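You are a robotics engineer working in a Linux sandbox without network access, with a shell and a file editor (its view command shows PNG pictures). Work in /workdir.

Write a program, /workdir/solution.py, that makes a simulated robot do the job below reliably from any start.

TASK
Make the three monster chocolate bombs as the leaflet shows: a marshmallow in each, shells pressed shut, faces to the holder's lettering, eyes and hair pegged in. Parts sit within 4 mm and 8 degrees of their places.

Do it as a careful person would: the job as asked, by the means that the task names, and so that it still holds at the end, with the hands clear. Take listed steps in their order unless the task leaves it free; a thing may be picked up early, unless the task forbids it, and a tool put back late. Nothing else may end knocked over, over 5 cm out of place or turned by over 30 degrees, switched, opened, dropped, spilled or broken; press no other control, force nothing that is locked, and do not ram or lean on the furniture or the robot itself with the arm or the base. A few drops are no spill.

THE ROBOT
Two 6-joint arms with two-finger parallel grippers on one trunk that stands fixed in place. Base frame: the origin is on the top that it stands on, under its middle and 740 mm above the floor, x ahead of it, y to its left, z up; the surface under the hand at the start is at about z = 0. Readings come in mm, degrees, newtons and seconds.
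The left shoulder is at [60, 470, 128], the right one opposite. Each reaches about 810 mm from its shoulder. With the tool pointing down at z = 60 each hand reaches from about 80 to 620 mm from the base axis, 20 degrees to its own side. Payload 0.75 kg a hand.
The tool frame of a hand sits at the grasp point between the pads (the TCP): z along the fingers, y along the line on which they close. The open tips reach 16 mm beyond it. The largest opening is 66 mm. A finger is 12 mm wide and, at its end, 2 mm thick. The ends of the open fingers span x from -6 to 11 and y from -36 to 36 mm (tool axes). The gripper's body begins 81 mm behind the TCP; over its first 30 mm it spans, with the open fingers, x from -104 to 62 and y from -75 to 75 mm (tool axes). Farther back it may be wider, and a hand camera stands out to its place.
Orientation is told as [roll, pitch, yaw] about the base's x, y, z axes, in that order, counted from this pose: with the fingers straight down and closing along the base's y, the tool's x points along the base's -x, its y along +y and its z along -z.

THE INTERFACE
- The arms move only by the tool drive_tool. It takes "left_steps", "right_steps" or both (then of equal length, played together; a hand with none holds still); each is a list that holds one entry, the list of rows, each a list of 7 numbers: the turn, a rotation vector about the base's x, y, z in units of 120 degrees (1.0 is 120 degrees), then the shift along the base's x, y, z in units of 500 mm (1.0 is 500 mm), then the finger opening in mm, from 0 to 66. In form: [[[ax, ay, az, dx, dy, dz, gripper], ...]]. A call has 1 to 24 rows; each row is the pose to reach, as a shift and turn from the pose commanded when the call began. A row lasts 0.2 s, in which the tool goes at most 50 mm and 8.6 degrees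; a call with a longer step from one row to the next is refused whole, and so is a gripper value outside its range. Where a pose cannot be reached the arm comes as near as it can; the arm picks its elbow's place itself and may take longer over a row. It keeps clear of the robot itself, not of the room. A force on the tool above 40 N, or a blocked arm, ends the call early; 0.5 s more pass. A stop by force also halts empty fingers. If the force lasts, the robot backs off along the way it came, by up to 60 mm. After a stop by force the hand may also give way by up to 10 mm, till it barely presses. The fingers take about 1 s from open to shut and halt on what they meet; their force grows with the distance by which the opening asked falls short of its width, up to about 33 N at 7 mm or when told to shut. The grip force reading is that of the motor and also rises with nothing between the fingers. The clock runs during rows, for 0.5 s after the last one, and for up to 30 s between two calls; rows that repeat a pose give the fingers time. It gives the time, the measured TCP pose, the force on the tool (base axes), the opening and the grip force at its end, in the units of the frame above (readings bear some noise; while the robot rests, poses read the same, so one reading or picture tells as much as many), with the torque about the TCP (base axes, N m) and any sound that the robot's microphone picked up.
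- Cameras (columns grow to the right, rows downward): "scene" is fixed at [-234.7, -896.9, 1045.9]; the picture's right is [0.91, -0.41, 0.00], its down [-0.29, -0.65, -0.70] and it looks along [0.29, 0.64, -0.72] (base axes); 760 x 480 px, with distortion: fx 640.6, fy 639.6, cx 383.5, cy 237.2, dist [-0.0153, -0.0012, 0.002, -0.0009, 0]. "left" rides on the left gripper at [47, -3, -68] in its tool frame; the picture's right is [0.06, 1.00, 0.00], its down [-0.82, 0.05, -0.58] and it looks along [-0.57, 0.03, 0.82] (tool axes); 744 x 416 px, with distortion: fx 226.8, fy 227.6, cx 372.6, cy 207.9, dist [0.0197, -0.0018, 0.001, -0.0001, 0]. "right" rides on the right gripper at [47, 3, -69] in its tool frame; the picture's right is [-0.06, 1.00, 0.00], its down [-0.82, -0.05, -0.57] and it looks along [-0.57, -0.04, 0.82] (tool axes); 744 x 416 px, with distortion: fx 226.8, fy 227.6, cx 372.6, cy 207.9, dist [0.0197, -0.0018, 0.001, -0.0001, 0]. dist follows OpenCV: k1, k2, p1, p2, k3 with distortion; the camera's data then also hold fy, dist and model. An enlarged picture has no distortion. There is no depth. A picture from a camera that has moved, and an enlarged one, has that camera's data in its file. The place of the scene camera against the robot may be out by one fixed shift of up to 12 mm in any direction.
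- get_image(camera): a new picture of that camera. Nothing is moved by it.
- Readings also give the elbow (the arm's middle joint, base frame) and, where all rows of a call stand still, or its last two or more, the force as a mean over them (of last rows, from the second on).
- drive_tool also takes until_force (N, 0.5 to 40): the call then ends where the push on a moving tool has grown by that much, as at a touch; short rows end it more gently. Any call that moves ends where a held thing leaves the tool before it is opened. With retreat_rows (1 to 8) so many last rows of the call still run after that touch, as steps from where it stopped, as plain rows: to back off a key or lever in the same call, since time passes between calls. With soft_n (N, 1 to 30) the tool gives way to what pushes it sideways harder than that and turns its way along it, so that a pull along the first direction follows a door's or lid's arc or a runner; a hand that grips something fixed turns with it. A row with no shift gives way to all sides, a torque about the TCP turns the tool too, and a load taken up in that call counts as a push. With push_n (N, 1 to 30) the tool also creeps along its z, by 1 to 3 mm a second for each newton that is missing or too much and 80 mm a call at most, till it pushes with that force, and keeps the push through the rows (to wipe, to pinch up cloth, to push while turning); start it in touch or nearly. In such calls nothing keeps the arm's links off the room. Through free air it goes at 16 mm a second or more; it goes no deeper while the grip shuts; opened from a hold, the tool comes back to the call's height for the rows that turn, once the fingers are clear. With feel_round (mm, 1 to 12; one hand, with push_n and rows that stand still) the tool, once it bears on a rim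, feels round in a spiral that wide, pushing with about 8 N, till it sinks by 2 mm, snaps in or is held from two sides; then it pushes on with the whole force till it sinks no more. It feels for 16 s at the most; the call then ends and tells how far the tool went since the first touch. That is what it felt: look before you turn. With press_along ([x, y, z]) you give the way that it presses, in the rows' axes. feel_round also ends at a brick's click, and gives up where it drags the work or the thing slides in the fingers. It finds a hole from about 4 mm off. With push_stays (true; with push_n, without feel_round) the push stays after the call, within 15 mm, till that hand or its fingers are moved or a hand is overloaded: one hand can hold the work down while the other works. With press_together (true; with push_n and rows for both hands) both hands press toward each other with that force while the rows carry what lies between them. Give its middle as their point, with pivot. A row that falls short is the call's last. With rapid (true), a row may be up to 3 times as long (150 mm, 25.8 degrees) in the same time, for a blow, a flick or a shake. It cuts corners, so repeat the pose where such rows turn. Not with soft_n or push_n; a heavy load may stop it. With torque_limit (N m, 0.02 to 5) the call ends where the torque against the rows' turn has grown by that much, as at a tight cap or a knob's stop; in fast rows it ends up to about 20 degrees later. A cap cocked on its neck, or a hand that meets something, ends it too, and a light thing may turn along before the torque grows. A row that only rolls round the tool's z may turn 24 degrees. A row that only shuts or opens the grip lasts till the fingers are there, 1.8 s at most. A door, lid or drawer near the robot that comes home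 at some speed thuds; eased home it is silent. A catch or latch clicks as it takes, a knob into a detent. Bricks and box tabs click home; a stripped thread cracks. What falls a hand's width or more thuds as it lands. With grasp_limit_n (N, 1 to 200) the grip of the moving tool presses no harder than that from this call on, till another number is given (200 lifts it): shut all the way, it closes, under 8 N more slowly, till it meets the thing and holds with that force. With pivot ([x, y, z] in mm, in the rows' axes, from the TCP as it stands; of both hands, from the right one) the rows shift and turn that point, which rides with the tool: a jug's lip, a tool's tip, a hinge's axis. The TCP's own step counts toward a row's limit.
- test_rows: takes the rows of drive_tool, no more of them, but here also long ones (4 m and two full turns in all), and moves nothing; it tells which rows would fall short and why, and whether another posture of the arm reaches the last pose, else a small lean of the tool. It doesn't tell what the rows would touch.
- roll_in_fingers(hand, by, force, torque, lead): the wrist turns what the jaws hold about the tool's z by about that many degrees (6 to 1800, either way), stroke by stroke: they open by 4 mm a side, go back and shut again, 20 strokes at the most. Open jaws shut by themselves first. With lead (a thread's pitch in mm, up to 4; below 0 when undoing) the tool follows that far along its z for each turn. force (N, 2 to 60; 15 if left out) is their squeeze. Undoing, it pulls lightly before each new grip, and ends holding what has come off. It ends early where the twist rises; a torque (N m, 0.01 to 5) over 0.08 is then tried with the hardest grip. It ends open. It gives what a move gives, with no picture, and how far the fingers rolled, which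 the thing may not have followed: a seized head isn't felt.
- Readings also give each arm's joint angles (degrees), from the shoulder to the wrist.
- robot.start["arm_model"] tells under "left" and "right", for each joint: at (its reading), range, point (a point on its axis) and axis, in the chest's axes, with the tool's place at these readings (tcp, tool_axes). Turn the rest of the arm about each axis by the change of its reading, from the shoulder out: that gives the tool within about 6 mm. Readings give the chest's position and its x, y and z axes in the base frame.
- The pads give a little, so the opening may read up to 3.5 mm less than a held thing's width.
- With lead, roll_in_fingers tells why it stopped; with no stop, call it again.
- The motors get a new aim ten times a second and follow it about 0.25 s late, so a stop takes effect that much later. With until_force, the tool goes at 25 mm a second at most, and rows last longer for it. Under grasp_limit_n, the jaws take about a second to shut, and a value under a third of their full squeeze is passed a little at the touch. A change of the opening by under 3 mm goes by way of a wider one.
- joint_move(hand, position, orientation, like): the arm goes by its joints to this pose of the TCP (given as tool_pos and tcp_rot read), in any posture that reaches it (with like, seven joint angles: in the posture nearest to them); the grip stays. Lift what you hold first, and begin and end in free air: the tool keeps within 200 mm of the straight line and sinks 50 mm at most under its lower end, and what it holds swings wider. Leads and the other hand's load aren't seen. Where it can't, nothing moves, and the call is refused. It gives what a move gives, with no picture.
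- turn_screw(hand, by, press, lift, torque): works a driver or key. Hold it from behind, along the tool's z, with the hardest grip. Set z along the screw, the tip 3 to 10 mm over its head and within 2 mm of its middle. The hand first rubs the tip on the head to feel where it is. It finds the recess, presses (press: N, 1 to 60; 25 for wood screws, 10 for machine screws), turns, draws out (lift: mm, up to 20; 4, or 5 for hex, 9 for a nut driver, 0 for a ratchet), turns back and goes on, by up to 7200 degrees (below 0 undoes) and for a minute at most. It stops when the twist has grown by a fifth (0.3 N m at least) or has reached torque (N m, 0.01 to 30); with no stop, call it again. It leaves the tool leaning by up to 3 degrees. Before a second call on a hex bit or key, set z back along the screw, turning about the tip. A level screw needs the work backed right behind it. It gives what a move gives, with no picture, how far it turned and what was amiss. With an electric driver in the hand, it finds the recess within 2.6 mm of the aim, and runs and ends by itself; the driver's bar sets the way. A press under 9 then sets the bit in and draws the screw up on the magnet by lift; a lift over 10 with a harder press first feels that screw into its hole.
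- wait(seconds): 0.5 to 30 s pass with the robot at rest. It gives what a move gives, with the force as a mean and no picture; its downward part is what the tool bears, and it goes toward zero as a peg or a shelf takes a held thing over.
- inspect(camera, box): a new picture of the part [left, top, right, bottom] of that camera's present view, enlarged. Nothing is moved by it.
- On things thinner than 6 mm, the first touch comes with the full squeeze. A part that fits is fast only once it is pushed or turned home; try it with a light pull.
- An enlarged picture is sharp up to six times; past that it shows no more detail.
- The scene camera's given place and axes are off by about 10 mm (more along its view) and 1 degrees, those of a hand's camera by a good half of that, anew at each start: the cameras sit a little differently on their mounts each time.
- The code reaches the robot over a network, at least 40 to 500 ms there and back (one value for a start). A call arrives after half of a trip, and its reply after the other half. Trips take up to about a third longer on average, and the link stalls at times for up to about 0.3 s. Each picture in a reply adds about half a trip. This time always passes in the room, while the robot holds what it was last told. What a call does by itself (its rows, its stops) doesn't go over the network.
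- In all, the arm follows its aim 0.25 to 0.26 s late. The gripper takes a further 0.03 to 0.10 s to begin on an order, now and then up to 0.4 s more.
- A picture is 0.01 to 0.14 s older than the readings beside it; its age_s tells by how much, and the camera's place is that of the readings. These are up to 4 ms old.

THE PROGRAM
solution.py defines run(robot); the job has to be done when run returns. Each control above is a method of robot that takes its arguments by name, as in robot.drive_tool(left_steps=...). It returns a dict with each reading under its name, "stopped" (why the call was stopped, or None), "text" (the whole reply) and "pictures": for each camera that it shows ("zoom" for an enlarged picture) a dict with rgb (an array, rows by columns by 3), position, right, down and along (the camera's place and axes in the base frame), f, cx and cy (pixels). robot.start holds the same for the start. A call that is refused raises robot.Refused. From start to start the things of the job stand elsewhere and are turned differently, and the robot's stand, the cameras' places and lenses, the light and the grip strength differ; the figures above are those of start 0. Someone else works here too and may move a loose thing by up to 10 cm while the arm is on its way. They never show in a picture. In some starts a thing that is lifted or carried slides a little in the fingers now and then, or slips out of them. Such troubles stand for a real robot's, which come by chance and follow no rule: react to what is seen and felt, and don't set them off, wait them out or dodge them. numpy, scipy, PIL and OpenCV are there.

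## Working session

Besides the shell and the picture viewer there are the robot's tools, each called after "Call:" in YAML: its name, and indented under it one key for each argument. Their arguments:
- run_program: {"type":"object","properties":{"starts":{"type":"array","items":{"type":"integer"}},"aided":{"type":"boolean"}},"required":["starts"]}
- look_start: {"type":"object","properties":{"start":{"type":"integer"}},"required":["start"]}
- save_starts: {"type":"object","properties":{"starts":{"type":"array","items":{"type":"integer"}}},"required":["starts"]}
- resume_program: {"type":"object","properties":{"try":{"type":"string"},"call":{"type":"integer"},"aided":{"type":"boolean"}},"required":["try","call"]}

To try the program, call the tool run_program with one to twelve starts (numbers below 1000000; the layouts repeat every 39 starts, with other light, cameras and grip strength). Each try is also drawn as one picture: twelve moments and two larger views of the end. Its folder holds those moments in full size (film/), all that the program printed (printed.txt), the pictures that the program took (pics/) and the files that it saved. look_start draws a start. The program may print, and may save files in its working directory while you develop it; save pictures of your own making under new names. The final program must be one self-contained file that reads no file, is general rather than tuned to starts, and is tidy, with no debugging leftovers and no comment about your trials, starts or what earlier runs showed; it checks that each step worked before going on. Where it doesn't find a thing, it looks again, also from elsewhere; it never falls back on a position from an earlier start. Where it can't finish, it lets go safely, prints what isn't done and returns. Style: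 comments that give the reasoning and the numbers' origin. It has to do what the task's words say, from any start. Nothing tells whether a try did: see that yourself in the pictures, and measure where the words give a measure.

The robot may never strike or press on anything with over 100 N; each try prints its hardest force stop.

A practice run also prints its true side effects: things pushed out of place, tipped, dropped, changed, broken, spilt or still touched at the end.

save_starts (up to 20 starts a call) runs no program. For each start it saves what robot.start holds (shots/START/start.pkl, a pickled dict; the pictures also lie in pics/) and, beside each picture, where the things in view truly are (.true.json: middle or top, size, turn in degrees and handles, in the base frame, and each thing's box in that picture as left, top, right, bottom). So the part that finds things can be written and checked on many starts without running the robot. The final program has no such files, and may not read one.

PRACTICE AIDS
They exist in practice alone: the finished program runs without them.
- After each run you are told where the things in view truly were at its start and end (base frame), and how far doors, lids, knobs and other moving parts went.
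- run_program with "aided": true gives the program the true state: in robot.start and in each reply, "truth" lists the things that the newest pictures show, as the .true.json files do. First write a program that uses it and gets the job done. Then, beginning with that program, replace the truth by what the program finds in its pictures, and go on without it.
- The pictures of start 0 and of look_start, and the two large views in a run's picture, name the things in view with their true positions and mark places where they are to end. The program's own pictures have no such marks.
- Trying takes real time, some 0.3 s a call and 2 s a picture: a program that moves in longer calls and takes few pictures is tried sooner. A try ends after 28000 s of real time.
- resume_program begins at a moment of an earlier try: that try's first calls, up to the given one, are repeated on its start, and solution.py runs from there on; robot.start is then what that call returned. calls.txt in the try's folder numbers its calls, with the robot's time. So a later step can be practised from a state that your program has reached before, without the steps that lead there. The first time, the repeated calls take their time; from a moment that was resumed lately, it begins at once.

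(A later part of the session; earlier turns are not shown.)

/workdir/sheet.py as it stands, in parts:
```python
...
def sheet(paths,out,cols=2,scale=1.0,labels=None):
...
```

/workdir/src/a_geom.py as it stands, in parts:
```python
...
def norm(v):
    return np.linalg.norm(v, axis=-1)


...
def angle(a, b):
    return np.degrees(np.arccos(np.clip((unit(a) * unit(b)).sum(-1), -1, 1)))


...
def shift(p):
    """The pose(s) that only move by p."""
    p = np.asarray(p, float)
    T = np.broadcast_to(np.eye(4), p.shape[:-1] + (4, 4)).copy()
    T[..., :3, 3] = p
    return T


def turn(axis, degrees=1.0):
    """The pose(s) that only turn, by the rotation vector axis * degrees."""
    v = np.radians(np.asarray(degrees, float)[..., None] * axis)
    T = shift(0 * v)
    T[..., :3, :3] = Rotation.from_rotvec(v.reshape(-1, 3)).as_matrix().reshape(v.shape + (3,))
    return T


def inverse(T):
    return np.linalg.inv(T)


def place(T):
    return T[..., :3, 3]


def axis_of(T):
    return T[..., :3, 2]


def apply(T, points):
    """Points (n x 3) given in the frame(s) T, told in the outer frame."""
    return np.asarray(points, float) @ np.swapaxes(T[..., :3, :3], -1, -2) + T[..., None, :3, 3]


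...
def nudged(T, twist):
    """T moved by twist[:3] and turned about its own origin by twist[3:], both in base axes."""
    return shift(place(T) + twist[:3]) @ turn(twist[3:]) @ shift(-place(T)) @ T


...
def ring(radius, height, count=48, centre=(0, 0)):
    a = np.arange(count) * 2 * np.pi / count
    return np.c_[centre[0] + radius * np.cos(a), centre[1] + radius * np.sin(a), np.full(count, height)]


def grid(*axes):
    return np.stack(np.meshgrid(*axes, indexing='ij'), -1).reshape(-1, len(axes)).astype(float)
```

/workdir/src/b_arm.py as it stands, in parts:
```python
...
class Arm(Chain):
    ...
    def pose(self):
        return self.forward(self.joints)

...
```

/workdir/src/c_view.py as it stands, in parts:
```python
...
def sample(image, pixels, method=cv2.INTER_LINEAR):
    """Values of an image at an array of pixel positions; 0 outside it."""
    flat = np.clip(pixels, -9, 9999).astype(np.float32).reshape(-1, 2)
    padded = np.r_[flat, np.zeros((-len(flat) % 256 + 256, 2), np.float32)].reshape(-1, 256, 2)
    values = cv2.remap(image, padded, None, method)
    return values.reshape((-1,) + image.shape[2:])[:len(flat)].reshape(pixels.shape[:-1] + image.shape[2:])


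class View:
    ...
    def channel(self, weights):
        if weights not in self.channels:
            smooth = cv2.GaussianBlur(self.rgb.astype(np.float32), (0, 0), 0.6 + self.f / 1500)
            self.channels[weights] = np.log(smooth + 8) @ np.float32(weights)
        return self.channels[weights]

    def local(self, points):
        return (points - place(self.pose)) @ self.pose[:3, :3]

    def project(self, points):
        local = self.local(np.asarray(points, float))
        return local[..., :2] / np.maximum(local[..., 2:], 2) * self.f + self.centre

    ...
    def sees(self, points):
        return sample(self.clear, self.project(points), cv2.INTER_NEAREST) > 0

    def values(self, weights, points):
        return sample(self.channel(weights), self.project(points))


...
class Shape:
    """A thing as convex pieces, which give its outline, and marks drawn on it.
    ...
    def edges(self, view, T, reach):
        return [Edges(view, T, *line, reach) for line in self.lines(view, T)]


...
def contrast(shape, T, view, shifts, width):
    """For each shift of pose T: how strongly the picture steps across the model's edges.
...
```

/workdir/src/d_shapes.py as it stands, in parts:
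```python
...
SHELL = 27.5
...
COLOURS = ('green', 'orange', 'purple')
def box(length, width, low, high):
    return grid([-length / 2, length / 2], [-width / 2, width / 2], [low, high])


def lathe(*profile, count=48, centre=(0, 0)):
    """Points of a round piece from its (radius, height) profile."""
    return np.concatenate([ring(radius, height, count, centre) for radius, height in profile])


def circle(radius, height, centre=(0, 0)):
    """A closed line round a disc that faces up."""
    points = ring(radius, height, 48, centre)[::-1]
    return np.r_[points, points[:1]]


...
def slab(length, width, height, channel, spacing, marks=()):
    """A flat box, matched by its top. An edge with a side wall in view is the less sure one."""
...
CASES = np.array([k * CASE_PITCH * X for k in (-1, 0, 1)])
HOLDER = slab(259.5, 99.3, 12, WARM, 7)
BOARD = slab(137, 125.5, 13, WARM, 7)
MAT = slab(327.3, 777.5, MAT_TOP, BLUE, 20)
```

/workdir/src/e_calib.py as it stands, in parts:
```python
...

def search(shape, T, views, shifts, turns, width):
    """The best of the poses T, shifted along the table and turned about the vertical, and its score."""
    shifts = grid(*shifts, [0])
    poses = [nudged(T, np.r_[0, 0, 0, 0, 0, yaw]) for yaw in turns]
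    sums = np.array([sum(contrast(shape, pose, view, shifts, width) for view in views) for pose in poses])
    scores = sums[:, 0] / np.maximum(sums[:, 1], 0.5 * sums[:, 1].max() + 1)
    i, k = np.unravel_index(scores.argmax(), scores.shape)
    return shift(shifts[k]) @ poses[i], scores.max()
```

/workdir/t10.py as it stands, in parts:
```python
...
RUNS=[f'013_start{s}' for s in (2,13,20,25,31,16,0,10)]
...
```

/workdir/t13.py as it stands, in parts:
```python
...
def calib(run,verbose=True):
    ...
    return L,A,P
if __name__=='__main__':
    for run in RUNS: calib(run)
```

View /workdir/v/s1.png

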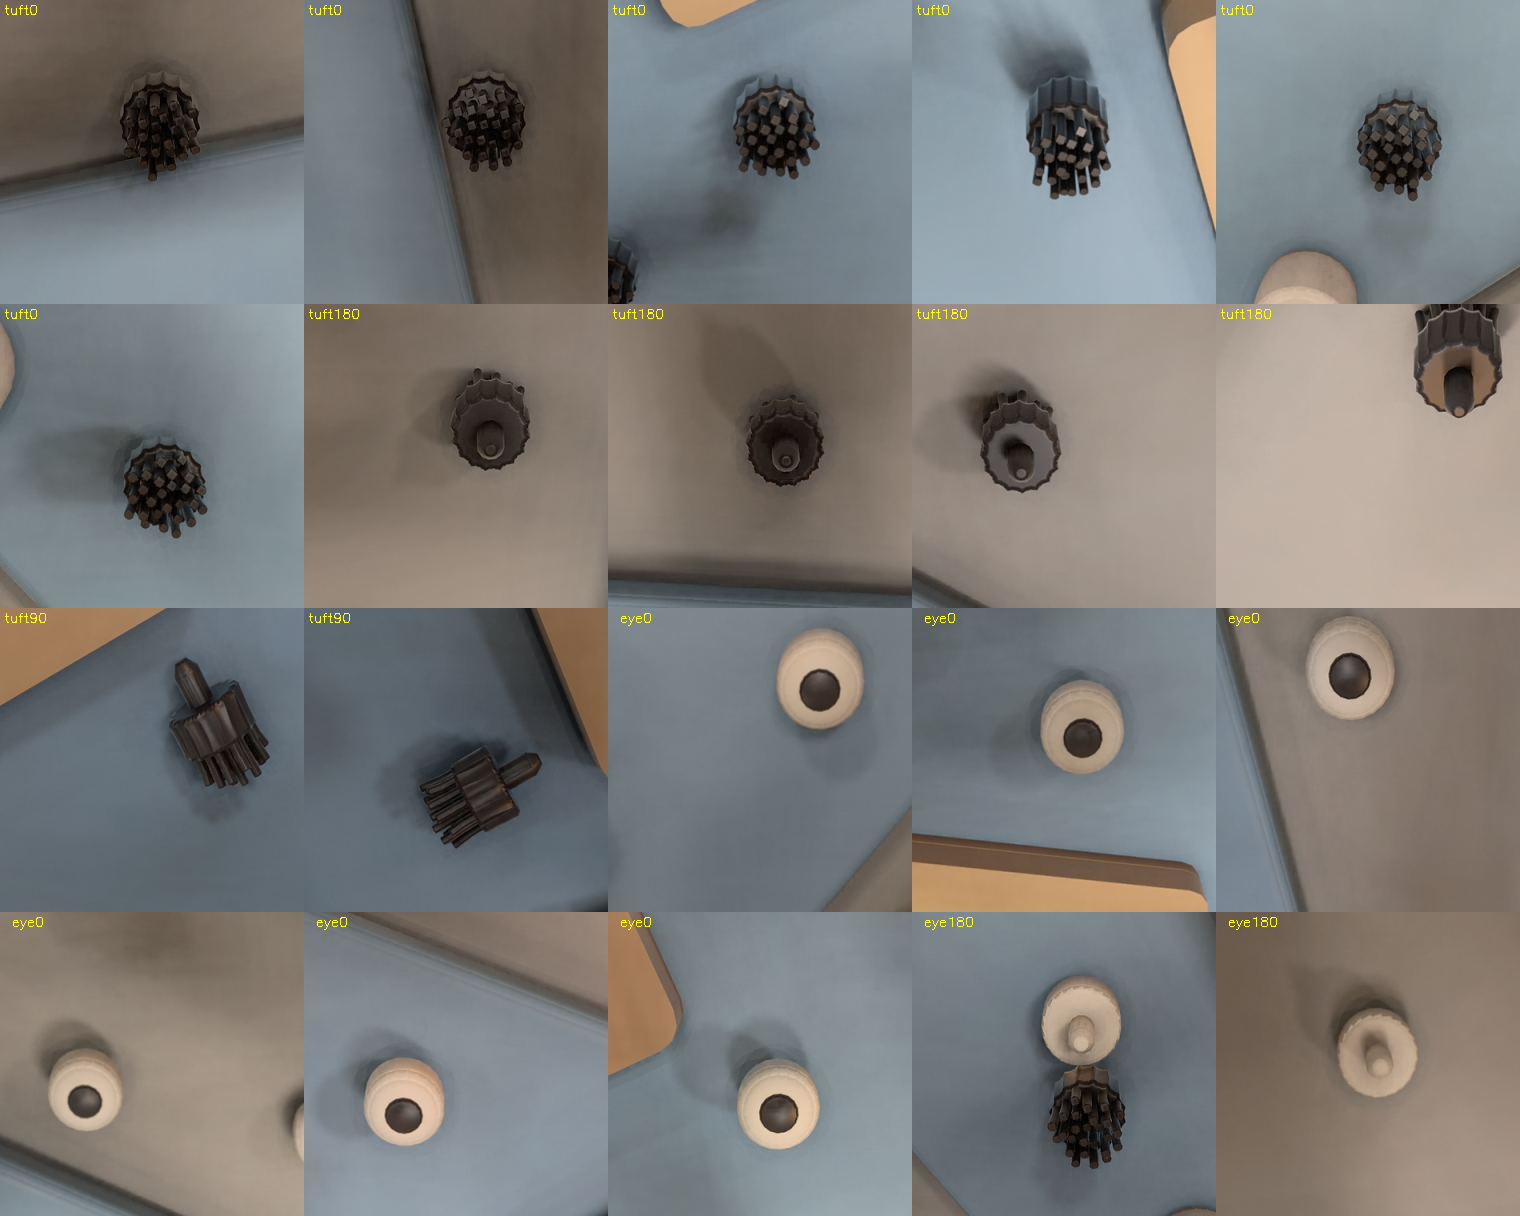

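```bash
cd /workdir && cat >> src/d_shapes.py <<'E'
# The leaflet is an A3 sheet that leans back; its origin is the middle of its lower edge.
LEAFLET_LEAN = turn(Y, -61) @ shift([148.5, 0, 0])
LEAFLET = slab(297, 420, 6, LIGHT, 12)

# Parts: z runs along the axis as in the finished bomb. The origin is the foot, for a face its equator.
PEG = lathe((1.2, 0), (2.5, 2), (2.5, 8), count=16)
EYE = Shape([lathe((7.1, 8), (7.45, 8.5), (7.45, 15), (5.5, 17)), PEG], WHITE, 1.0,
            [(circle(3.3, 17.2), DARK, 1.0, Z)])
TUFT = Shape([lathe((7.3, 8), (7.3, 16)), lathe((6.2, 16), (6.2, 22)), PEG], DARK, 1.0,
             trust=lambda points, eye: np.where(points[:, 2] > 16.1, 0.4, 1.0))
MARSHMALLOW = Shape([lathe((10.3, 0), (11, 0.8), (11, 19.2), (10.3, 20))], WHITE, 1.3)

BOWL_HEIGHT = 23.0
# Where the pegs go, from a face's origin with x toward its mouth: two eyes and the hair.
SOCKETS = np.array([[4.3, 9.55, 28.8], [4.3, -9.55, 28.8], [-13.3, 0, 28.8]])
MOUTH = np.array([[17.3, 11.6, 19.6], [20.2, 6.8, 19.1], [17.3, 2.2, 23.1], [20.2, -2.1, 20.2],
                  [17.1, -6.7, 22.0], [20.2, -11.4, 17.0]])


def dome(sign, height):
    return lathe(*[(np.sqrt(SHELL**2 - h**2), sign * h) for h in height * np.sin(np.radians(np.arange(0, 91, 7.5)))], count=72)


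def bowl_shape(colour):
    return Shape([dome(-1, BOWL_HEIGHT) + BOWL_HEIGHT * Z], TINTS[colour], 2.5,
                 [(circle(24.5, BOWL_HEIGHT), DARK, 0.5, Z)])


def face_shape(colour):
    bosses = [lathe((5.7, 20), (5.7, z), count=24, centre=(x, y)) for x, y, z in SOCKETS]
    bores = [(circle(2.9, z - 0.6, (x, y)), DARK, 1.0, Z) for x, y, z in SOCKETS]
    return Shape([dome(1, SHELL), *bosses], TINTS[colour], 2.5, bores)
E
cat > t17.py <<'E'
from t13 import *
def shape_of(t):
    n=t['name'].split()
    return bowl_shape(n[0]) if n[1]=='bottom' else face_shape(n[0]) if n[1]=='face' else {'eye':EYE,'tuft':TUFT,'marshmallow':MARSHMALLOW}[n[-1]]
def crop(v,T,sh,size,out=300,r=1):
    c=v.project(apply(T,[sh.points.mean(0)]))[0]; d=v.local(place(T))[2]; h=size*v.f/d; k=out/(2*h)
    im=cv2.warpAffine(bgr(v.rgb),np.array([[k,0,out/2-k*c[0]],[0,k,out/2-k*c[1]]]),(out,out),flags=cv2.INTER_CUBIC)
    for e in sh.edges(v,T,r):
        for p,w in zip((v.project(apply(T,e.points))-c)*k+out/2,e.weights/np.maximum(e.worth,1e-3)): cv2.circle(im,tuple((p*16).astype(int)),16,(0,255,0) if w>.5 else (0,0,255),-1,cv2.LINE_AA,4)
    return im
def cases():
    for run in RUNS:
        L,A,P=calib(run,False); G={}
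        for e in L:
            if e['tag']=='part' and 'view' in e: G.setdefault(tuple(e['extra']['centre']),(e['extra'],[]))[1].append(e['view'])
        for t,V in G.values():
            sh=shape_of(t); C=apply(P['truth'],[t['centre']])[0]; mid=(sh.points[:,2].max()+sh.points[:,2].min())/2; best=[]
            for az in (range(0,360,15) if 4<t['tilt']<176 else [0]):
                best.append(search(sh,shift(C)@turn(Z,az)@turn(Y,t['tilt'])@shift([0,0,-mid]),V,[np.arange(-7,7.1,1)]*2,[0],1.2))
            T,s=max(best,key=lambda b:b[1]); T0=T
            T,ag=fit(sh,T,V,(2,1.5,1,.6),[5,5,3,*([.3]*3 if t['tilt'] in(0,180) else [6]*3)],slack=.3)
            yield run,t,V,sh,T,s,ag,apply(T,[[0,0,mid]])[0]-C
if __name__=='__main__':
    ims=[];lab=[];R={}
    for run,t,V,sh,T,s,ag,d in cases():
        n=t['name'].split(); n=(n[1] if n[-1]=='shell' else n[-1][:5])+str(t['tilt']); print(run[9:],n,f'{s:.2f} {ag:.2f}',d.round(1),angle(axis_of(T),Z).round(1),end=' | ')
        if s>.4 and lab.count(n)<2: ims+=[crop(v,T,sh,36 if 'shell' in t['name'] else 17) for v in V[:2]]; lab+=[n]*len(V[:2])
    sheet(ims,'v/s1.png',6,.85,lab)
E
python3 t17.py
```

```text
2 bottom0 0.99 0.82 [ 2.6  1.8 -0.7] 0.1 | 2 bottom0 1.00 0.94 [ 1.  -1.2 -0.6] 0.1 | 2 marsh90 0.62 0.54 [-0.   2.1 -0.8] 88.4 | 2 eye90 0.92 0.89 [-3.9 -0.  -0.5] 89.0 | 2 tuft90 0.91 0.69 [-1.6 -0.6  0.3] 88.7 | 13 bottom0 0.99 0.81 [ 0.1 -0.3 -0.9] 0.1 | 13 bottom0 1.00 0.94 [-0.8  0.5  0.2] 0.0 | 13 tuft180 0.99 0.62 [ 1.5  0.3 -2.2] 179.9 | 13 eye180 0.99 0.90 [1.1 0.5 0.2] 179.9 | 13 tuft0 0.84 0.57 [ 0.7 -0.   5.2] 0.1 | 20 bottom35 0.96 0.86 [ 0.7  0.2 -0.7] 34.9 | 20 bottom0 0.99 0.89 [-0.   0.1 -0.5] 0.0 | 20 eye180 0.96 0.92 [-1.  -0.3  0.4] 179.9 | 20 eye180 1.00 0.97 [ 0.1 -0.3  0.3] 179.9 | 20 eye0 1.00 0.99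 [ 0.3  0.1 -0.7] 0.0 | 25 bottom0 0.99 0.86 [-0.6  0.1 -0.1] 0.0 | 25 eye180 0.95 0.82 [-0.3  0.8  0.5] 179.9 | 25 eye0 0.98 0.88 [-0.2  0.3 -0.4] 0.1 | 25 tuft0 0.87 0.49 [-0.2  0.4  0.5] 0.0 | 25 eye0 1.00 0.98 [-0.3  0.  -0.2] 0.0 | 31 bottom36 0.95 0.85 [1.3 0.1 0. ] 37.3 | 31 marsh0 0.91 0.64 [ 0.2  0.5 -2. ] 0.3 | 31 tuft180 0.95 0.63 [-0.9  0.1 -0.7] 179.9 | 31 marsh90 0.85 0.64 [-0.7 -0.4 -1.4] 89.2 | 31 eye0 0.95 0.91 [-0.5  0.2 -0.9] 0.0 | 16 bottom0 1.00 0.79 [ 0.1  0.1 -0. ] 0.1 | 16 eye0 1.00 0.98 [0.4 0.3 0.1] 0.0 | 16 eye123 0.87 0.84 [-0.7  1.1 -0. ] 123.2 | 16 eye180 0.51 0.36 [ 1.7 -1.5 -2.7] 180.0 | 16 eye0 0.85 0.77 [-0.3  0.4 -0.1] 0.1 | 16 marsh0 0.93 0.63 [ 0.4  0.7 -3.4] 0.3 | 0 bottom0 0.99 0.88 [ 2.3  1.1 -1.1] 0.2 | 0 marsh0 0.99 0.73 [ 3.8 -3.1 -5.1] 0.1 | 0 eye52 0.88 0.79 [-5.1 -1.   0.8] 52.2 | 0 eye0 1.00 0.98 [-3.7 -2.3 -0.6] 0.0 | 0 marsh0 0.97 0.67 [-3.7 -0.8 -2.2] 0.2 | 0 eye0 1.00 0.97 [-1.9  0.6 -0.3] 0.0 | 10 bottom0 0.49 0.41 [-0.2 -0.3 -0.3] 0.1 | 10 bottom0 0.97 0.87 [-0.4 -0.  -0.6] 0.0 | 10 eye180 1.00 0.98 [0.2 0.3 0. ] 180.0 | 10 bottom0 1.00 0.91 [-0.1 -0.2 -0.4] 0.1 | 10 eye0 1.00 0.98 [-0.   0.  -0.7] 0.0 | 10 tuft0 0.95 0.54 [0.3 1.  1.7] 0.1 | 
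```

View /workdir/v/s1.png

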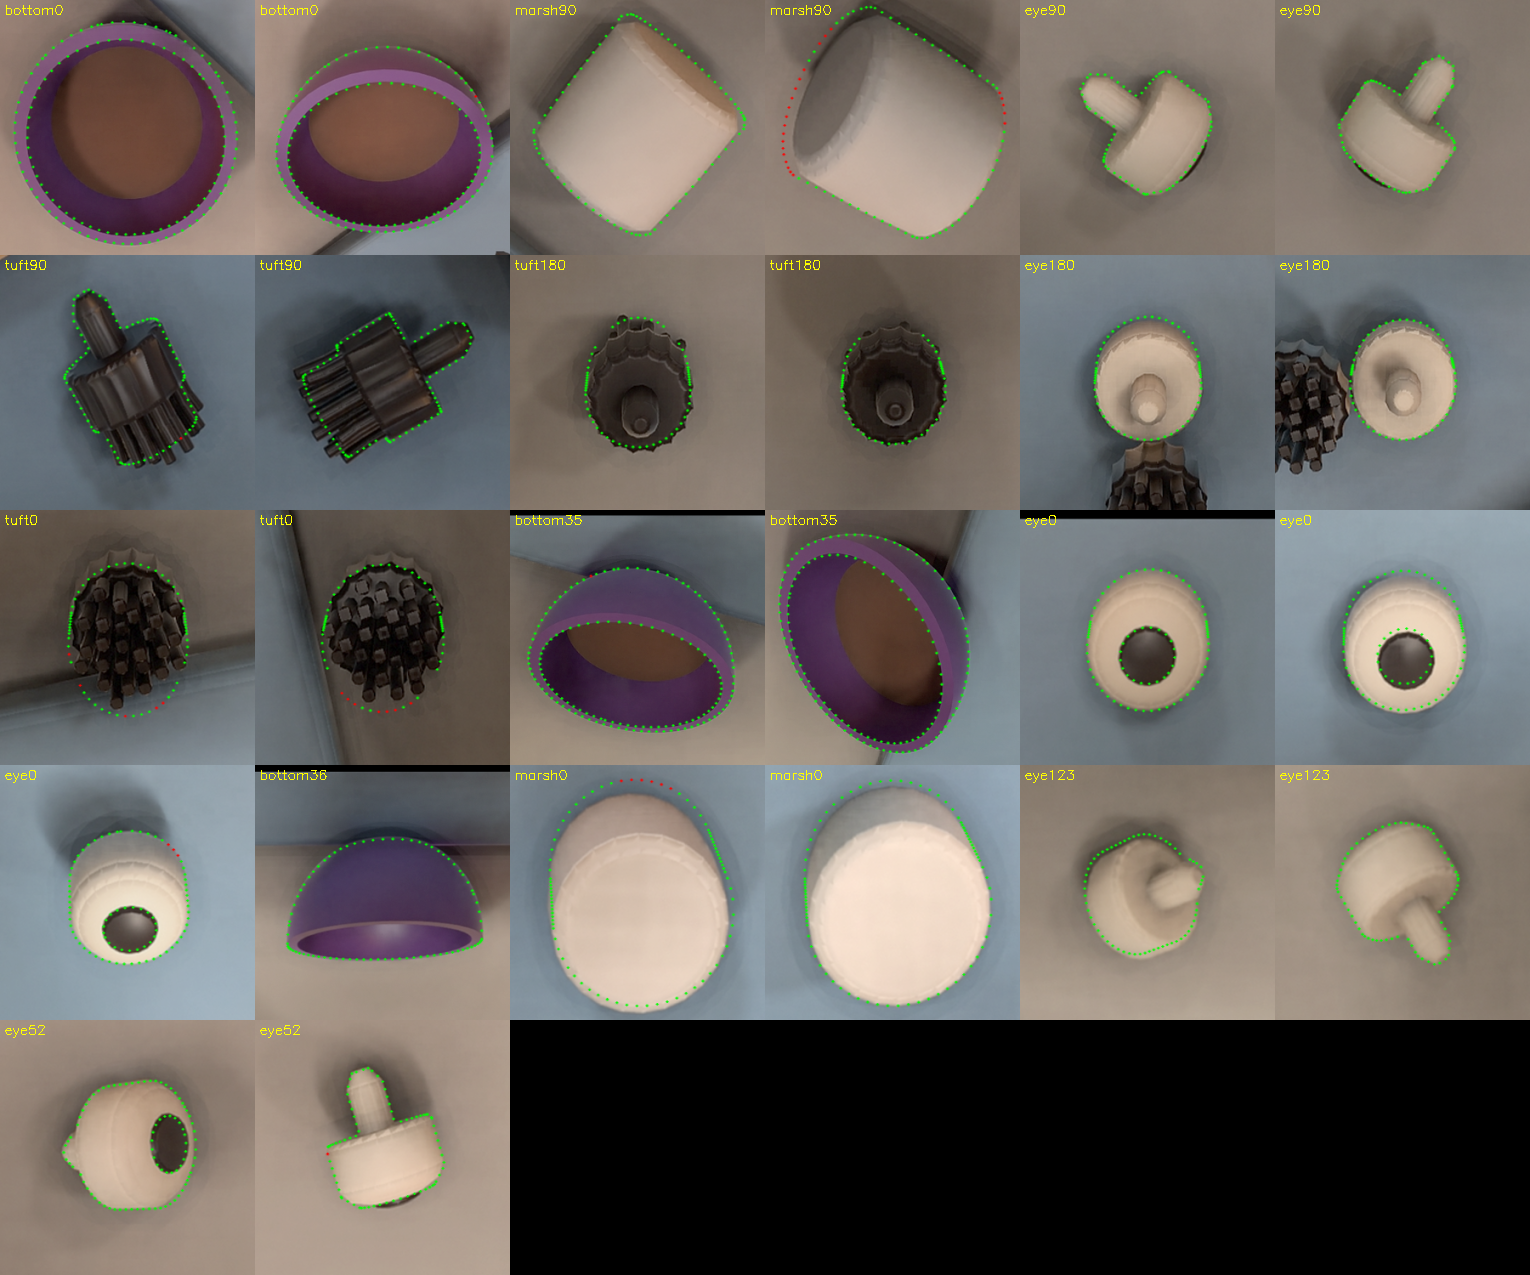

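```bash
cd /workdir && python3 - <<'E'
p='src/d_shapes.py'; s=open(p).read()
s=s.replace("lathe((10.3, 0), (11, 0.8), (11, 19.2), (10.3, 20))","lathe((9.2, 0), (10.5, 1.4), (10.9, 7), (10.9, 13), (10.5, 18.6), (9.2, 20))").replace("> 16.1, 0.4, 1.0","> 16.1, 0.3, 1.0")
s+='''

def solid(radius, low, high, centre=(0, 0), hollow=0.0, rounding=0.0):
    """An upright cylinder, tube or ball for the clearance checks."""
    inner = hollow or -radius
    return np.array([*centre, (low + high) / 2, (radius + inner) / 2, (radius - inner) / 2, (high - low) / 2, rounding])


class Kind:
    """What the program knows of one sort of part.

    family is what it looks like from afar; rests are the tilts at which it can lie. grip gives
    the height at which the fingers cross its axis when they come from above it, at 45, 90 and
    135 degrees, and from its foot; force is the squeeze.
    """

    def __init__(self, name, family, shape, width, solids, rests, grip, force):
        self.name, self.family, self.shape, self.width, self.solids = name, family, shape, width, solids
        self.rests, self.grip, self.force = rests, grip, force
        self.foot, self.top = min(s[2] - s[5] for s in solids), shape.points[:, 2].max()
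        self.middle = (self.foot + self.top) / 2 * Z


EYES = Kind('eye', 'white', EYE, 15, [solid(7.5, 8, 18), solid(2.5, 0, 8)],
            (0, 52, 90, 123, 180), (11.7, 13.5, 11.5, 10, 12), 30)
TUFTS = Kind('hair tuft', 'dark', TUFT, 15, [solid(7.5, 8, 23), solid(2.5, 0, 8)],
             (0, 52, 90, 180), (11.7, 13.5, 12.5, 12, 13), 30)
MARSHMALLOWS = Kind('marshmallow', 'white', MARSHMALLOW, 22, [solid(11, 0, 20)], (0, 90), (14, 14, 10, 6, 6), 10)
BOWLS = {colour: Kind(colour + ' bottom shell', colour, bowl_shape(colour), 55,
                      [solid(SHELL, 12, BOWL_HEIGHT, hollow=24), solid(24, 0, 12, hollow=18), solid(18, 0, 6)],
                      (0, 20, 35), (21, 24, 20, 20, 20), 12) for colour in COLOURS}
FACES = {colour: Kind(colour + ' face shell', colour, face_shape(colour), 55,
                      [solid(0, 0, 0, rounding=SHELL), solid(24, -LIP, 0)] + [solid(5.7, 20, z, (x, y)) for x, y, z in SOCKETS],
                      (0,), (4, 7, 4, 4, 4), 12) for colour in COLOURS}
KINDS = [*BOWLS.values(), MARSHMALLOWS, *FACES.values(), EYES, TUFTS]
'''
s=s.replace("BOWL_HEIGHT = 23.0\n","BOWL_HEIGHT = 23.0\nLIP = 5.0\n")
open(p,'w').write(s)
E
cat > src/f_world.py <<'E'


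# ---------------------------------------------------------------- the room

class Part:
    def __init__(self, kind, pose):
        self.kind, self.pose, self.fixed = kind, pose, False

    @property
    def centre(self):
        return apply(self.pose, [self.kind.middle])[0]


def outside(excess):
    """Signed distance from a box, given by how far a point lies beyond each pair of its walls."""
    return norm(np.maximum(excess, 0)) + np.minimum(excess.max(-1), 0)


def distance_to(solids, local):
    return np.min([outside(np.c_[abs(norm(local[:, :2] - (x, y)) - radius) - wide, abs(local[:, 2] - z) - high]) - rounding
                   for x, y, z, radius, wide, high, rounding in solids], 0)


# The robot's own feet and its middle pole, which leans back; and the paper cases on the holder.
ROBOT = [solid(r, 0, h, (60, y)) for y in (-470, 470) for r, h in ((112, 25), (80, 200))] + [solid(55, 0, 60), solid(35, 0, 400)]
PAPER_CASES = [solid(29.5, 0, 16, centre[:2], hollow=25) for centre in CASES]
# The part of the table that the arms can reach.
TABLE = np.array([[20, -540], [590, 540]])


class World:
    """Where the flat things (slabs) and the parts are known to be."""

    def __init__(self):
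        self.slabs, self.parts, self.spots = {}, [], []

    def floor(self, points):
        """Height of whatever flat top lies under these points."""
        height = np.zeros(np.shape(points)[:-1])
        for shape in (MAT, BOARD, HOLDER):
            T = self.slabs[shape]
            height[(abs(apply(inverse(T), points)[..., :2]) < shape.size[:2] / 2).all(-1)] = T[2, 3]
        return height

    def clearance(self, points, skip=()):
        """Distance of each point from the nearest obstacle, up to 40 mm."""
        flat = points.reshape(-1, 3)
        gaps = np.minimum(flat[:, 2], 40)
        for shape, T in self.slabs.items():
            near = flat[:, 2] < apply(T, shape.points)[:, 2].max() + 40
            local = apply(inverse(T), flat[near]) + shape.size[2] / 2 * Z
            gaps[near] = np.minimum(gaps[near], outside(abs(local) - shape.size / 2))
        things = [([s], np.eye(4), s[:3], norm(s[4:6])) for s in ROBOT]
        things += [(PAPER_CASES, self.slabs[HOLDER], place(self.slabs[HOLDER]), 100)] * (HOLDER in self.slabs)
        things += [(part.kind.solids, part.pose, part.centre, part.kind.width / 2) for part in self.parts if part not in skip]
        for solids, T, centre, radius in things:
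            near = np.flatnonzero(abs(flat[:, 1] - centre[1]) < radius + 40)
            near = near[norm(flat[near] - centre) < radius + 40]
            gaps[near] = np.minimum(gaps[near], distance_to(solids, apply(inverse(T), flat[near])))
        return gaps.reshape(points.shape[:-1])
E
cat > src/g_find.py <<'E'


# ---------------------------------------------------------------- finding the parts

def oddities(view, world):
    """Where a picture differs from the bare surfaces: one map for each family, and where it tells."""
    surface = np.zeros(view.clear.shape, np.uint8)

    def paint(points, label):
        # Cut at the plane just before the camera, so that corners behind it do no harm.
        points = np.linspace(points[:, None], points[None], 12).reshape(-1, 3)
        points = points[view.local(points)[:, 2] > 25]
        if len(points) > 2:
            cv2.fillConvexPoly(surface, cv2.convexHull(np.int32(np.round(view.project(points)))), label)

    paint(grid(*TABLE.T + [-12, 12], [0]), 1)
    for label, shape in enumerate((MAT, BOARD, HOLDER), 2):
        paint(apply(world.slabs[shape], box(*shape.size[:2], -shape.size[2], 0)), label)
    paint(apply(world.slabs[LEAFLET], box(*LEAFLET.size[:2] + 8, -6, 0)), 0)
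    for T, solids in ((np.eye(4), ROBOT), (world.slabs[HOLDER], PAPER_CASES)):
        for x, y, z, radius, wide, high, _ in solids:
            paint(apply(T, lathe((radius + wide + 3, z - high), (radius + wide + 3, z + high), count=12, centre=(x, y))), 0)
    surface *= cv2.erode(view.clear, np.ones((3, 3)))
    change = np.stack([view.channel(tuple(weights)) for weights in np.eye(3)], -1)
    for label in range(5):
        if (surface == label).any():
            change[surface == label] -= np.median(change[surface == label], 0) if label else change[surface == 0]
    # Lamps and soft shadows vary slowly; a wide median takes them out and leaves small things.
    slow = (cv2.medianBlur(np.uint8(np.clip(change * 100 + 128, 0, 255)), 61) - 128.0) / 100
    tints = {colour: np.clip(change @ TINTS[colour] / (0.8 if colour == 'orange' else 0.3) - 0.8, 0, 1) for colour in COLOURS}
    plain = 1 - np.max(list(tints.values()), 0)
    change = change - np.clip(slow, -0.35, 0.35)
    maps = dict(tints, white=np.clip(change @ WHITE / 0.14 - 0.6, 0, 1) * plain, dark=np.clip(change @ DARK / 0.3 - 1, 0, 1) * plain)
    return {family: np.float32(image) for family, image in maps.items()}, np.uint8(surface > 0)


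def find_spots(views, world):
    """Places that look like a part from most views that cover them, as (family, point, strength)."""
    step = 2
    xs, ys = (np.arange(low, high, step) for low, high in TABLE.T)
    points = grid(xs, ys, [0])
    points[:, 2] = world.floor(points) + 9
    points = points.reshape(len(xs), len(ys), 3)
    sums, weight = {}, np.zeros(points.shape[:2])
    for view in views:
        maps, tells = oddities(view, world)
        pixels = view.project(points)
        # Steep, near views count most; beyond 60 degrees things hide one another.
        steep = np.maximum((view.pose[2, 3] - points[..., 2]) / norm(points - place(view.pose)) - 0.45, 0)
        share = steep * sample(tells, pixels, cv2.INTER_NEAREST)
        weight += share
        for family, image in maps.items():
            sums[family] = sums.get(family, 0) + share * sample(image, pixels)
    spots, free = [], np.ones(weight.shape, bool)
    for family in ('green', 'purple', 'orange', 'dark', 'white'):
        radius, least = (SHELL, 0.3) if family in COLOURS else (7, 0.3)
        disc = np.float32(cv2.getStructuringElement(cv2.MORPH_ELLIPSE, (int(2 * radius / step) | 1,) * 2))
        strength = cv2.filter2D(sums[family] / (weight + 0.03) * free, -1, disc / disc.sum())
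        while strength.max() > least:
            point = points.reshape(-1, 3)[strength.argmax()]
            # A marshmallow is wider than the disc: take the middle of the strong patch.
            patch = (norm(points - point) < 13) & (strength > 0.8 * strength.max())
            point = points[patch].mean(0)
            spots.append((family, point, strength.max()))
            strength[norm(points - point) < (1.75 if family in COLOURS else 2) * radius] = 0
            free &= norm(points - point) > (radius + 4 if family in COLOURS else 5)
    return spots


def lying(kind, point, tilt, direction):
    """The pose of a part that rests on a top at this point, its axis tilted toward direction."""
    T = turn(Z, direction) @ turn(Y, tilt) @ shift(-kind.middle)
    lowest = apply(T, np.r_[kind.shape.points, [kind.foot * Z]])[:, 2].min()
    return shift(point - lowest * Z) @ T


def turn_face(T, views, most_tilt):
    """Turn a face about its dome's centre till its bores and mouth fall on dark places."""
    tilts = grid(*[np.arange(-most_tilt, most_tilt + 1, 3)] * 2, [0])
    turns = (turn(tilts[norm(tilts) <= most_tilt])[:, None] @ turn(Z, np.arange(0, 360, 4))).reshape(-1, 4, 4)
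    marks = np.r_[np.repeat(SOCKETS - Z, 3, 0), MOUTH, (MOUTH[1:] + MOUTH[:-1]) / 2]
    points, scores = apply(shift(place(T)) @ turns, marks), 0
    for view in views:
        scale = view.f / norm(place(T) - place(view.pose))
        fine, coarse = (cv2.GaussianBlur(view.channel(DARK), (0, 0), blur * scale) for blur in (0.7, 3))
        darkness = np.tanh((fine - coarse) / 0.2) * view.clear
        facing = angle(points - place(T), place(view.pose) - points) < 80
        scores = scores + (sample(darkness, view.project(points)) * facing).mean(1)
    return shift(place(T)) @ turns[np.argmax(scores)]


def likeness(shape, T, views):
    """From 0 to 1: how sharply the pictures show this shape's edges at pose T."""
    total, count = sum(contrast(shape, T, view, grid(*[[-0.5, 0, 0.5]] * 3), 0.6).T[:, ::1].T for view in views[-1:])
    return float(np.max(total / np.maximum(count, 20)))


def identify(family, point, views, world, radius):
    """Try every kind of a family in every way that it can rest near a point.

    Returns (score, kind, pose) for the best fit of each kind and tilt, the best first.
    """
    shell = family in COLOURS
    steps = [np.arange(-radius, radius + 0.1, 2.5 if shell else 1.5)] * 2
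    floors = np.unique(world.floor(point + np.r_[[[0, 0, 0]], ring(25 if shell else 10, 0, 8)]))
    found = []
    for kind in (kind for kind in KINDS if kind.family == family):
        for tilt in kind.rests:
            turns = [0] if tilt in (0, 180) else np.arange(0, 360, 30 if shell else 20)
            tries = [search(kind.shape, lying(kind, np.r_[point[:2], floor], tilt, 0), views, steps, turns, 2.2 if shell else 1.3,
                            kind.middle) for floor in floors]
            found.append((*max(tries, key=lambda result: result[1]), kind, tilt))
    best, results = max(result[1] for result in found), []
    for T, score, kind, tilt in found:
        if score < best - 0.3:
            continue
        # Only shells and lying parts are free to lean; the height is that of the top they rest on.
        lean = 12 if shell else 0.5 if tilt in (0, 180) else 8
        spread = np.array([4, 4, 4 if shell else 0.7, lean, lean, 15])
        if kind in FACES.values():
            T, _ = fit(DOMES[family], T, views, (5, 3, 2, 1), spread, slack=0.4)
            T = turn_face(T, views, 45)
        T, agreement = fit(kind.shape, T, views, (4, 2, 1.5, 1, 0.7) if shell else (2, 1.5, 1, 0.7), spread, slack=0.4)
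        results.append((agreement, kind, T))
    return sorted(results, key=lambda result: -result[0])
E
python3 - <<'E'
p='/workdir/src/e_calib.py'; s=open(p).read()
s=s.replace("def search(shape, T, views, shifts, turns, width):","def search(shape, T, views, shifts, turns, width, pivot=(0, 0, 0)):").replace("poses = [nudged(T, np.r_[0, 0, 0, 0, 0, yaw]) for yaw in turns]","poses = [nudged(T @ shift(pivot), np.r_[0, 0, 0, 0, 0, yaw]) @ shift(np.negative(pivot)) for yaw in turns]")
open(p,'w').write(s)
p='/workdir/src/d_shapes.py'; s=open(p).read()
s=s.replace("\n\ndef solid(","\n\nDOMES = {colour: Shape([dome(1, SHELL)], TINTS[colour], 2.5) for colour in COLOURS}\n\n\ndef solid(")
open(p,'w').write(s)
E
cat > t18.py <<'E'
from t17 import *
def world_of(L,P):
    W=World(); W.slabs={k:v for k,v in P.items() if k!='truth'}; V=[e['view'] for e in L if e['tag'] in('holder','survey') and 'view' in e]
    W.slabs[LEAFLET],s=search(LEAFLET,P[MAT]@shift([185,0,-6])@LEAFLET_LEAN,V[::2],[np.arange(-24,41,4),np.arange(-80,81,4)],[-2,0,2],4); return W,V
if __name__=='__main__':
  ims=[]
  for run in RUNS:
    L,A,P=calib(run,False); W,V=world_of(L,P); t0=time.time(); S=find_spots(V,W); t0=time.time()-t0
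    T=[(t['name'],apply(P['truth'],[t['centre']])[0]) for t in L[0]['r']['truth'][1:]]
    err=[min(norm(p[:2]-c[:2]) for f,p,s in S if f in n or f=={'eye':'white','marshmallow':'white','tuft':'dark'}.get(n.split()[-1])) for n,c in T]
    print(run,round(t0,1),{f:' '.join(f'{s:.2f}' for g,p,s in S if g==f) for f in('green','purple','orange','dark','white')},'err',np.sort(err)[-4:].round())
    if run in RUNS[:2]+RUNS[4:6]:
        g=grid(np.arange(600,0,-1.5),np.arange(570,-570,-1.5),[12]).reshape(400,-1,3); out=np.zeros(g.shape,np.uint8); best=np.zeros(g.shape[:2])
        for v in V:
            w=v.sees(g)*(v.pose[2,3]/norm(g-place(v.pose))); m=w>best; out[m]=sample(v.rgb,v.project(g))[m]; best[m]=w[m]
        out=bgr(out).copy()
        for f,p,s in S: cv2.circle(out,(int((570-p[1])/1.5),int((600-p[0])/1.5)),22 if f in COLOURS else 10,{'white':(255,255,255),'dark':(0,0,255)}.get(f,(0,255,255)),1)
        ims.append(out)
  sheet(ims,'v/s1.png',2,1)
E
python3 t18.py
```

```text
013_start2 2.2 {'green': '0.96 0.44', 'purple': '0.90 0.50', 'orange': '0.86 0.66', 'dark': '0.98 0.98 0.96 0.49 0.48 0.44 0.41 0.40 0.39 0.33 0.32', 'white': '0.98 0.96 0.95 0.93 0.93 0.89 0.87 0.86 0.83 0.82 0.78 0.78 0.75 0.73 0.67 0.61 0.59 0.56 0.54 0.41 0.36 0.35 0.34 0.31 0.30'} err [4. 6. 8. 9.]
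013_start13 2.3 {'green': '0.92 0.45', 'purple': '0.99 0.51', 'orange': '0.94 0.65', 'dark': '0.97 0.95 0.91 0.50 0.48 0.43 0.41 0.39 0.36 0.35 0.35 0.34 0.34 0.33 0.33 0.33 0.32 0.32 0.32 0.32 0.32 0.31 0.31 0.31 0.30', 'white': '0.98 0.97 0.94 0.94 0.93 0.91 0.91 0.87 0.83 0.80 0.80 0.77 0.76 0.75 0.65 0.62 0.60 0.57 0.52 0.52 0.50 0.47 0.39 0.39 0.36 0.35 0.31'} err [5. 6. 7. 8.]
013_start20 2.3 {'green': '0.94 0.48', 'purple': '0.86 0.72', 'orange': '0.95 0.66', 'dark': '0.98 0.97 0.96 0.48 0.47 0.38 0.37 0.37 0.37 0.37 0.36 0.35 0.35 0.34 0.34 0.33 0.32 0.32 0.32 0.31 0.30', 'white': '0.99 0.99 0.97 0.95 0.95 0.93 0.91 0.90 0.87 0.81 0.81 0.81 0.80 0.80 0.79 0.69 0.54 0.52 0.42 0.42 0.36 0.36 0.34 0.33 0.33 0.33 0.32 0.31 0.30'} err [2. 6. 9. 9.]
013_start25 2.3 {'green': '0.95 0.43', 'purple': '0.98 0.50', 'orange': '0.92 0.65', 'dark': '0.98 0.98 0.98 0.55 0.52 0.49 0.46 0.45 0.43 0.42 0.41 0.40 0.39 0.38 0.35 0.34 0.33 0.33 0.32 0.32 0.31 0.30', 'white': '0.96 0.96 0.95 0.94 0.92 0.90 0.89 0.87 0.84 0.81 0.79 0.78 0.77 0.77 0.74 0.68 0.64 0.57 0.43 0.41 0.39 0.36 0.35 0.34 0.32 0.32 0.30'} err [ 3.  5. 11. 25.]
013_start31 2.2 {'green': '0.97 0.49', 'purple': '0.96 0.76', 'orange': '0.89 0.59', 'dark': '0.98 0.94 0.93 0.60 0.50 0.49 0.46 0.43 0.41 0.36 0.36 0.35 0.34 0.33 0.32 0.31 0.31 0.31 0.30 0.30', 'white': '0.95 0.95 0.94 0.94 0.92 0.92 0.90 0.79 0.77 0.77 0.77 0.74 0.68 0.65 0.52 0.49 0.47 0.46 0.45 0.44 0.44 0.41 0.37 0.35 0.32 0.30'} err [ 5.  5.  8. 15.]
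013_start16 2.4 {'green': '0.97 0.49', 'purple': '0.90 0.44', 'orange': '0.94', 'dark': '0.99 0.98 0.96 0.84 0.68 0.65 0.57 0.56 0.54 0.51 0.49 0.49 0.42 0.41 0.40 0.39 0.38 0.36 0.36 0.32 0.31 0.31 0.30', 'white': '0.98 0.98 0.97 0.96 0.96 0.94 0.92 0.90 0.88 0.85 0.84 0.82 0.81 0.80 0.70 0.70 0.67 0.63 0.58 0.50 0.50 0.47 0.45 0.44 0.41 0.40 0.39 0.38 0.38 0.36 0.36 0.35 0.34 0.33 0.32'} err [ 4.  4. 10. 85.]
013_start0 2.3 {'green': '0.97 0.47', 'purple': '0.97 0.48', 'orange': '0.93 0.58', 'dark': '0.97 0.96 0.89 0.60 0.57 0.53 0.44 0.42 0.42 0.40 0.38 0.37 0.36 0.36 0.35 0.34 0.34 0.34 0.33 0.32 0.32', 'white': '0.98 0.97 0.97 0.92 0.92 0.91 0.87 0.87 0.85 0.83 0.83 0.81 0.80 0.78 0.72 0.70 0.67 0.62 0.56 0.53 0.52 0.48 0.46 0.45 0.44 0.39 0.34 0.31 0.31'} err [ 5.  6.  7. 12.]
013_start10 2.4 {'green': '0.96 0.39 0.34', 'purple': '0.98 0.54', 'orange': '0.78 0.45', 'dark': '0.98 0.98 0.97 0.46 0.46 0.46 0.41 0.39 0.38 0.35 0.35 0.35 0.35 0.34 0.34 0.34 0.33 0.31 0.31 0.31 0.30', 'white': '0.98 0.97 0.96 0.93 0.86 0.86 0.83 0.81 0.80 0.80 0.79 0.78 0.77 0.77 0.75 0.71 0.59 0.56 0.54 0.48 0.43 0.42 0.40 0.37 0.37 0.36 0.36 0.35 0.35 0.34 0.34 0.31 0.31 0.30'} err [3. 3. 4. 6.]
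```

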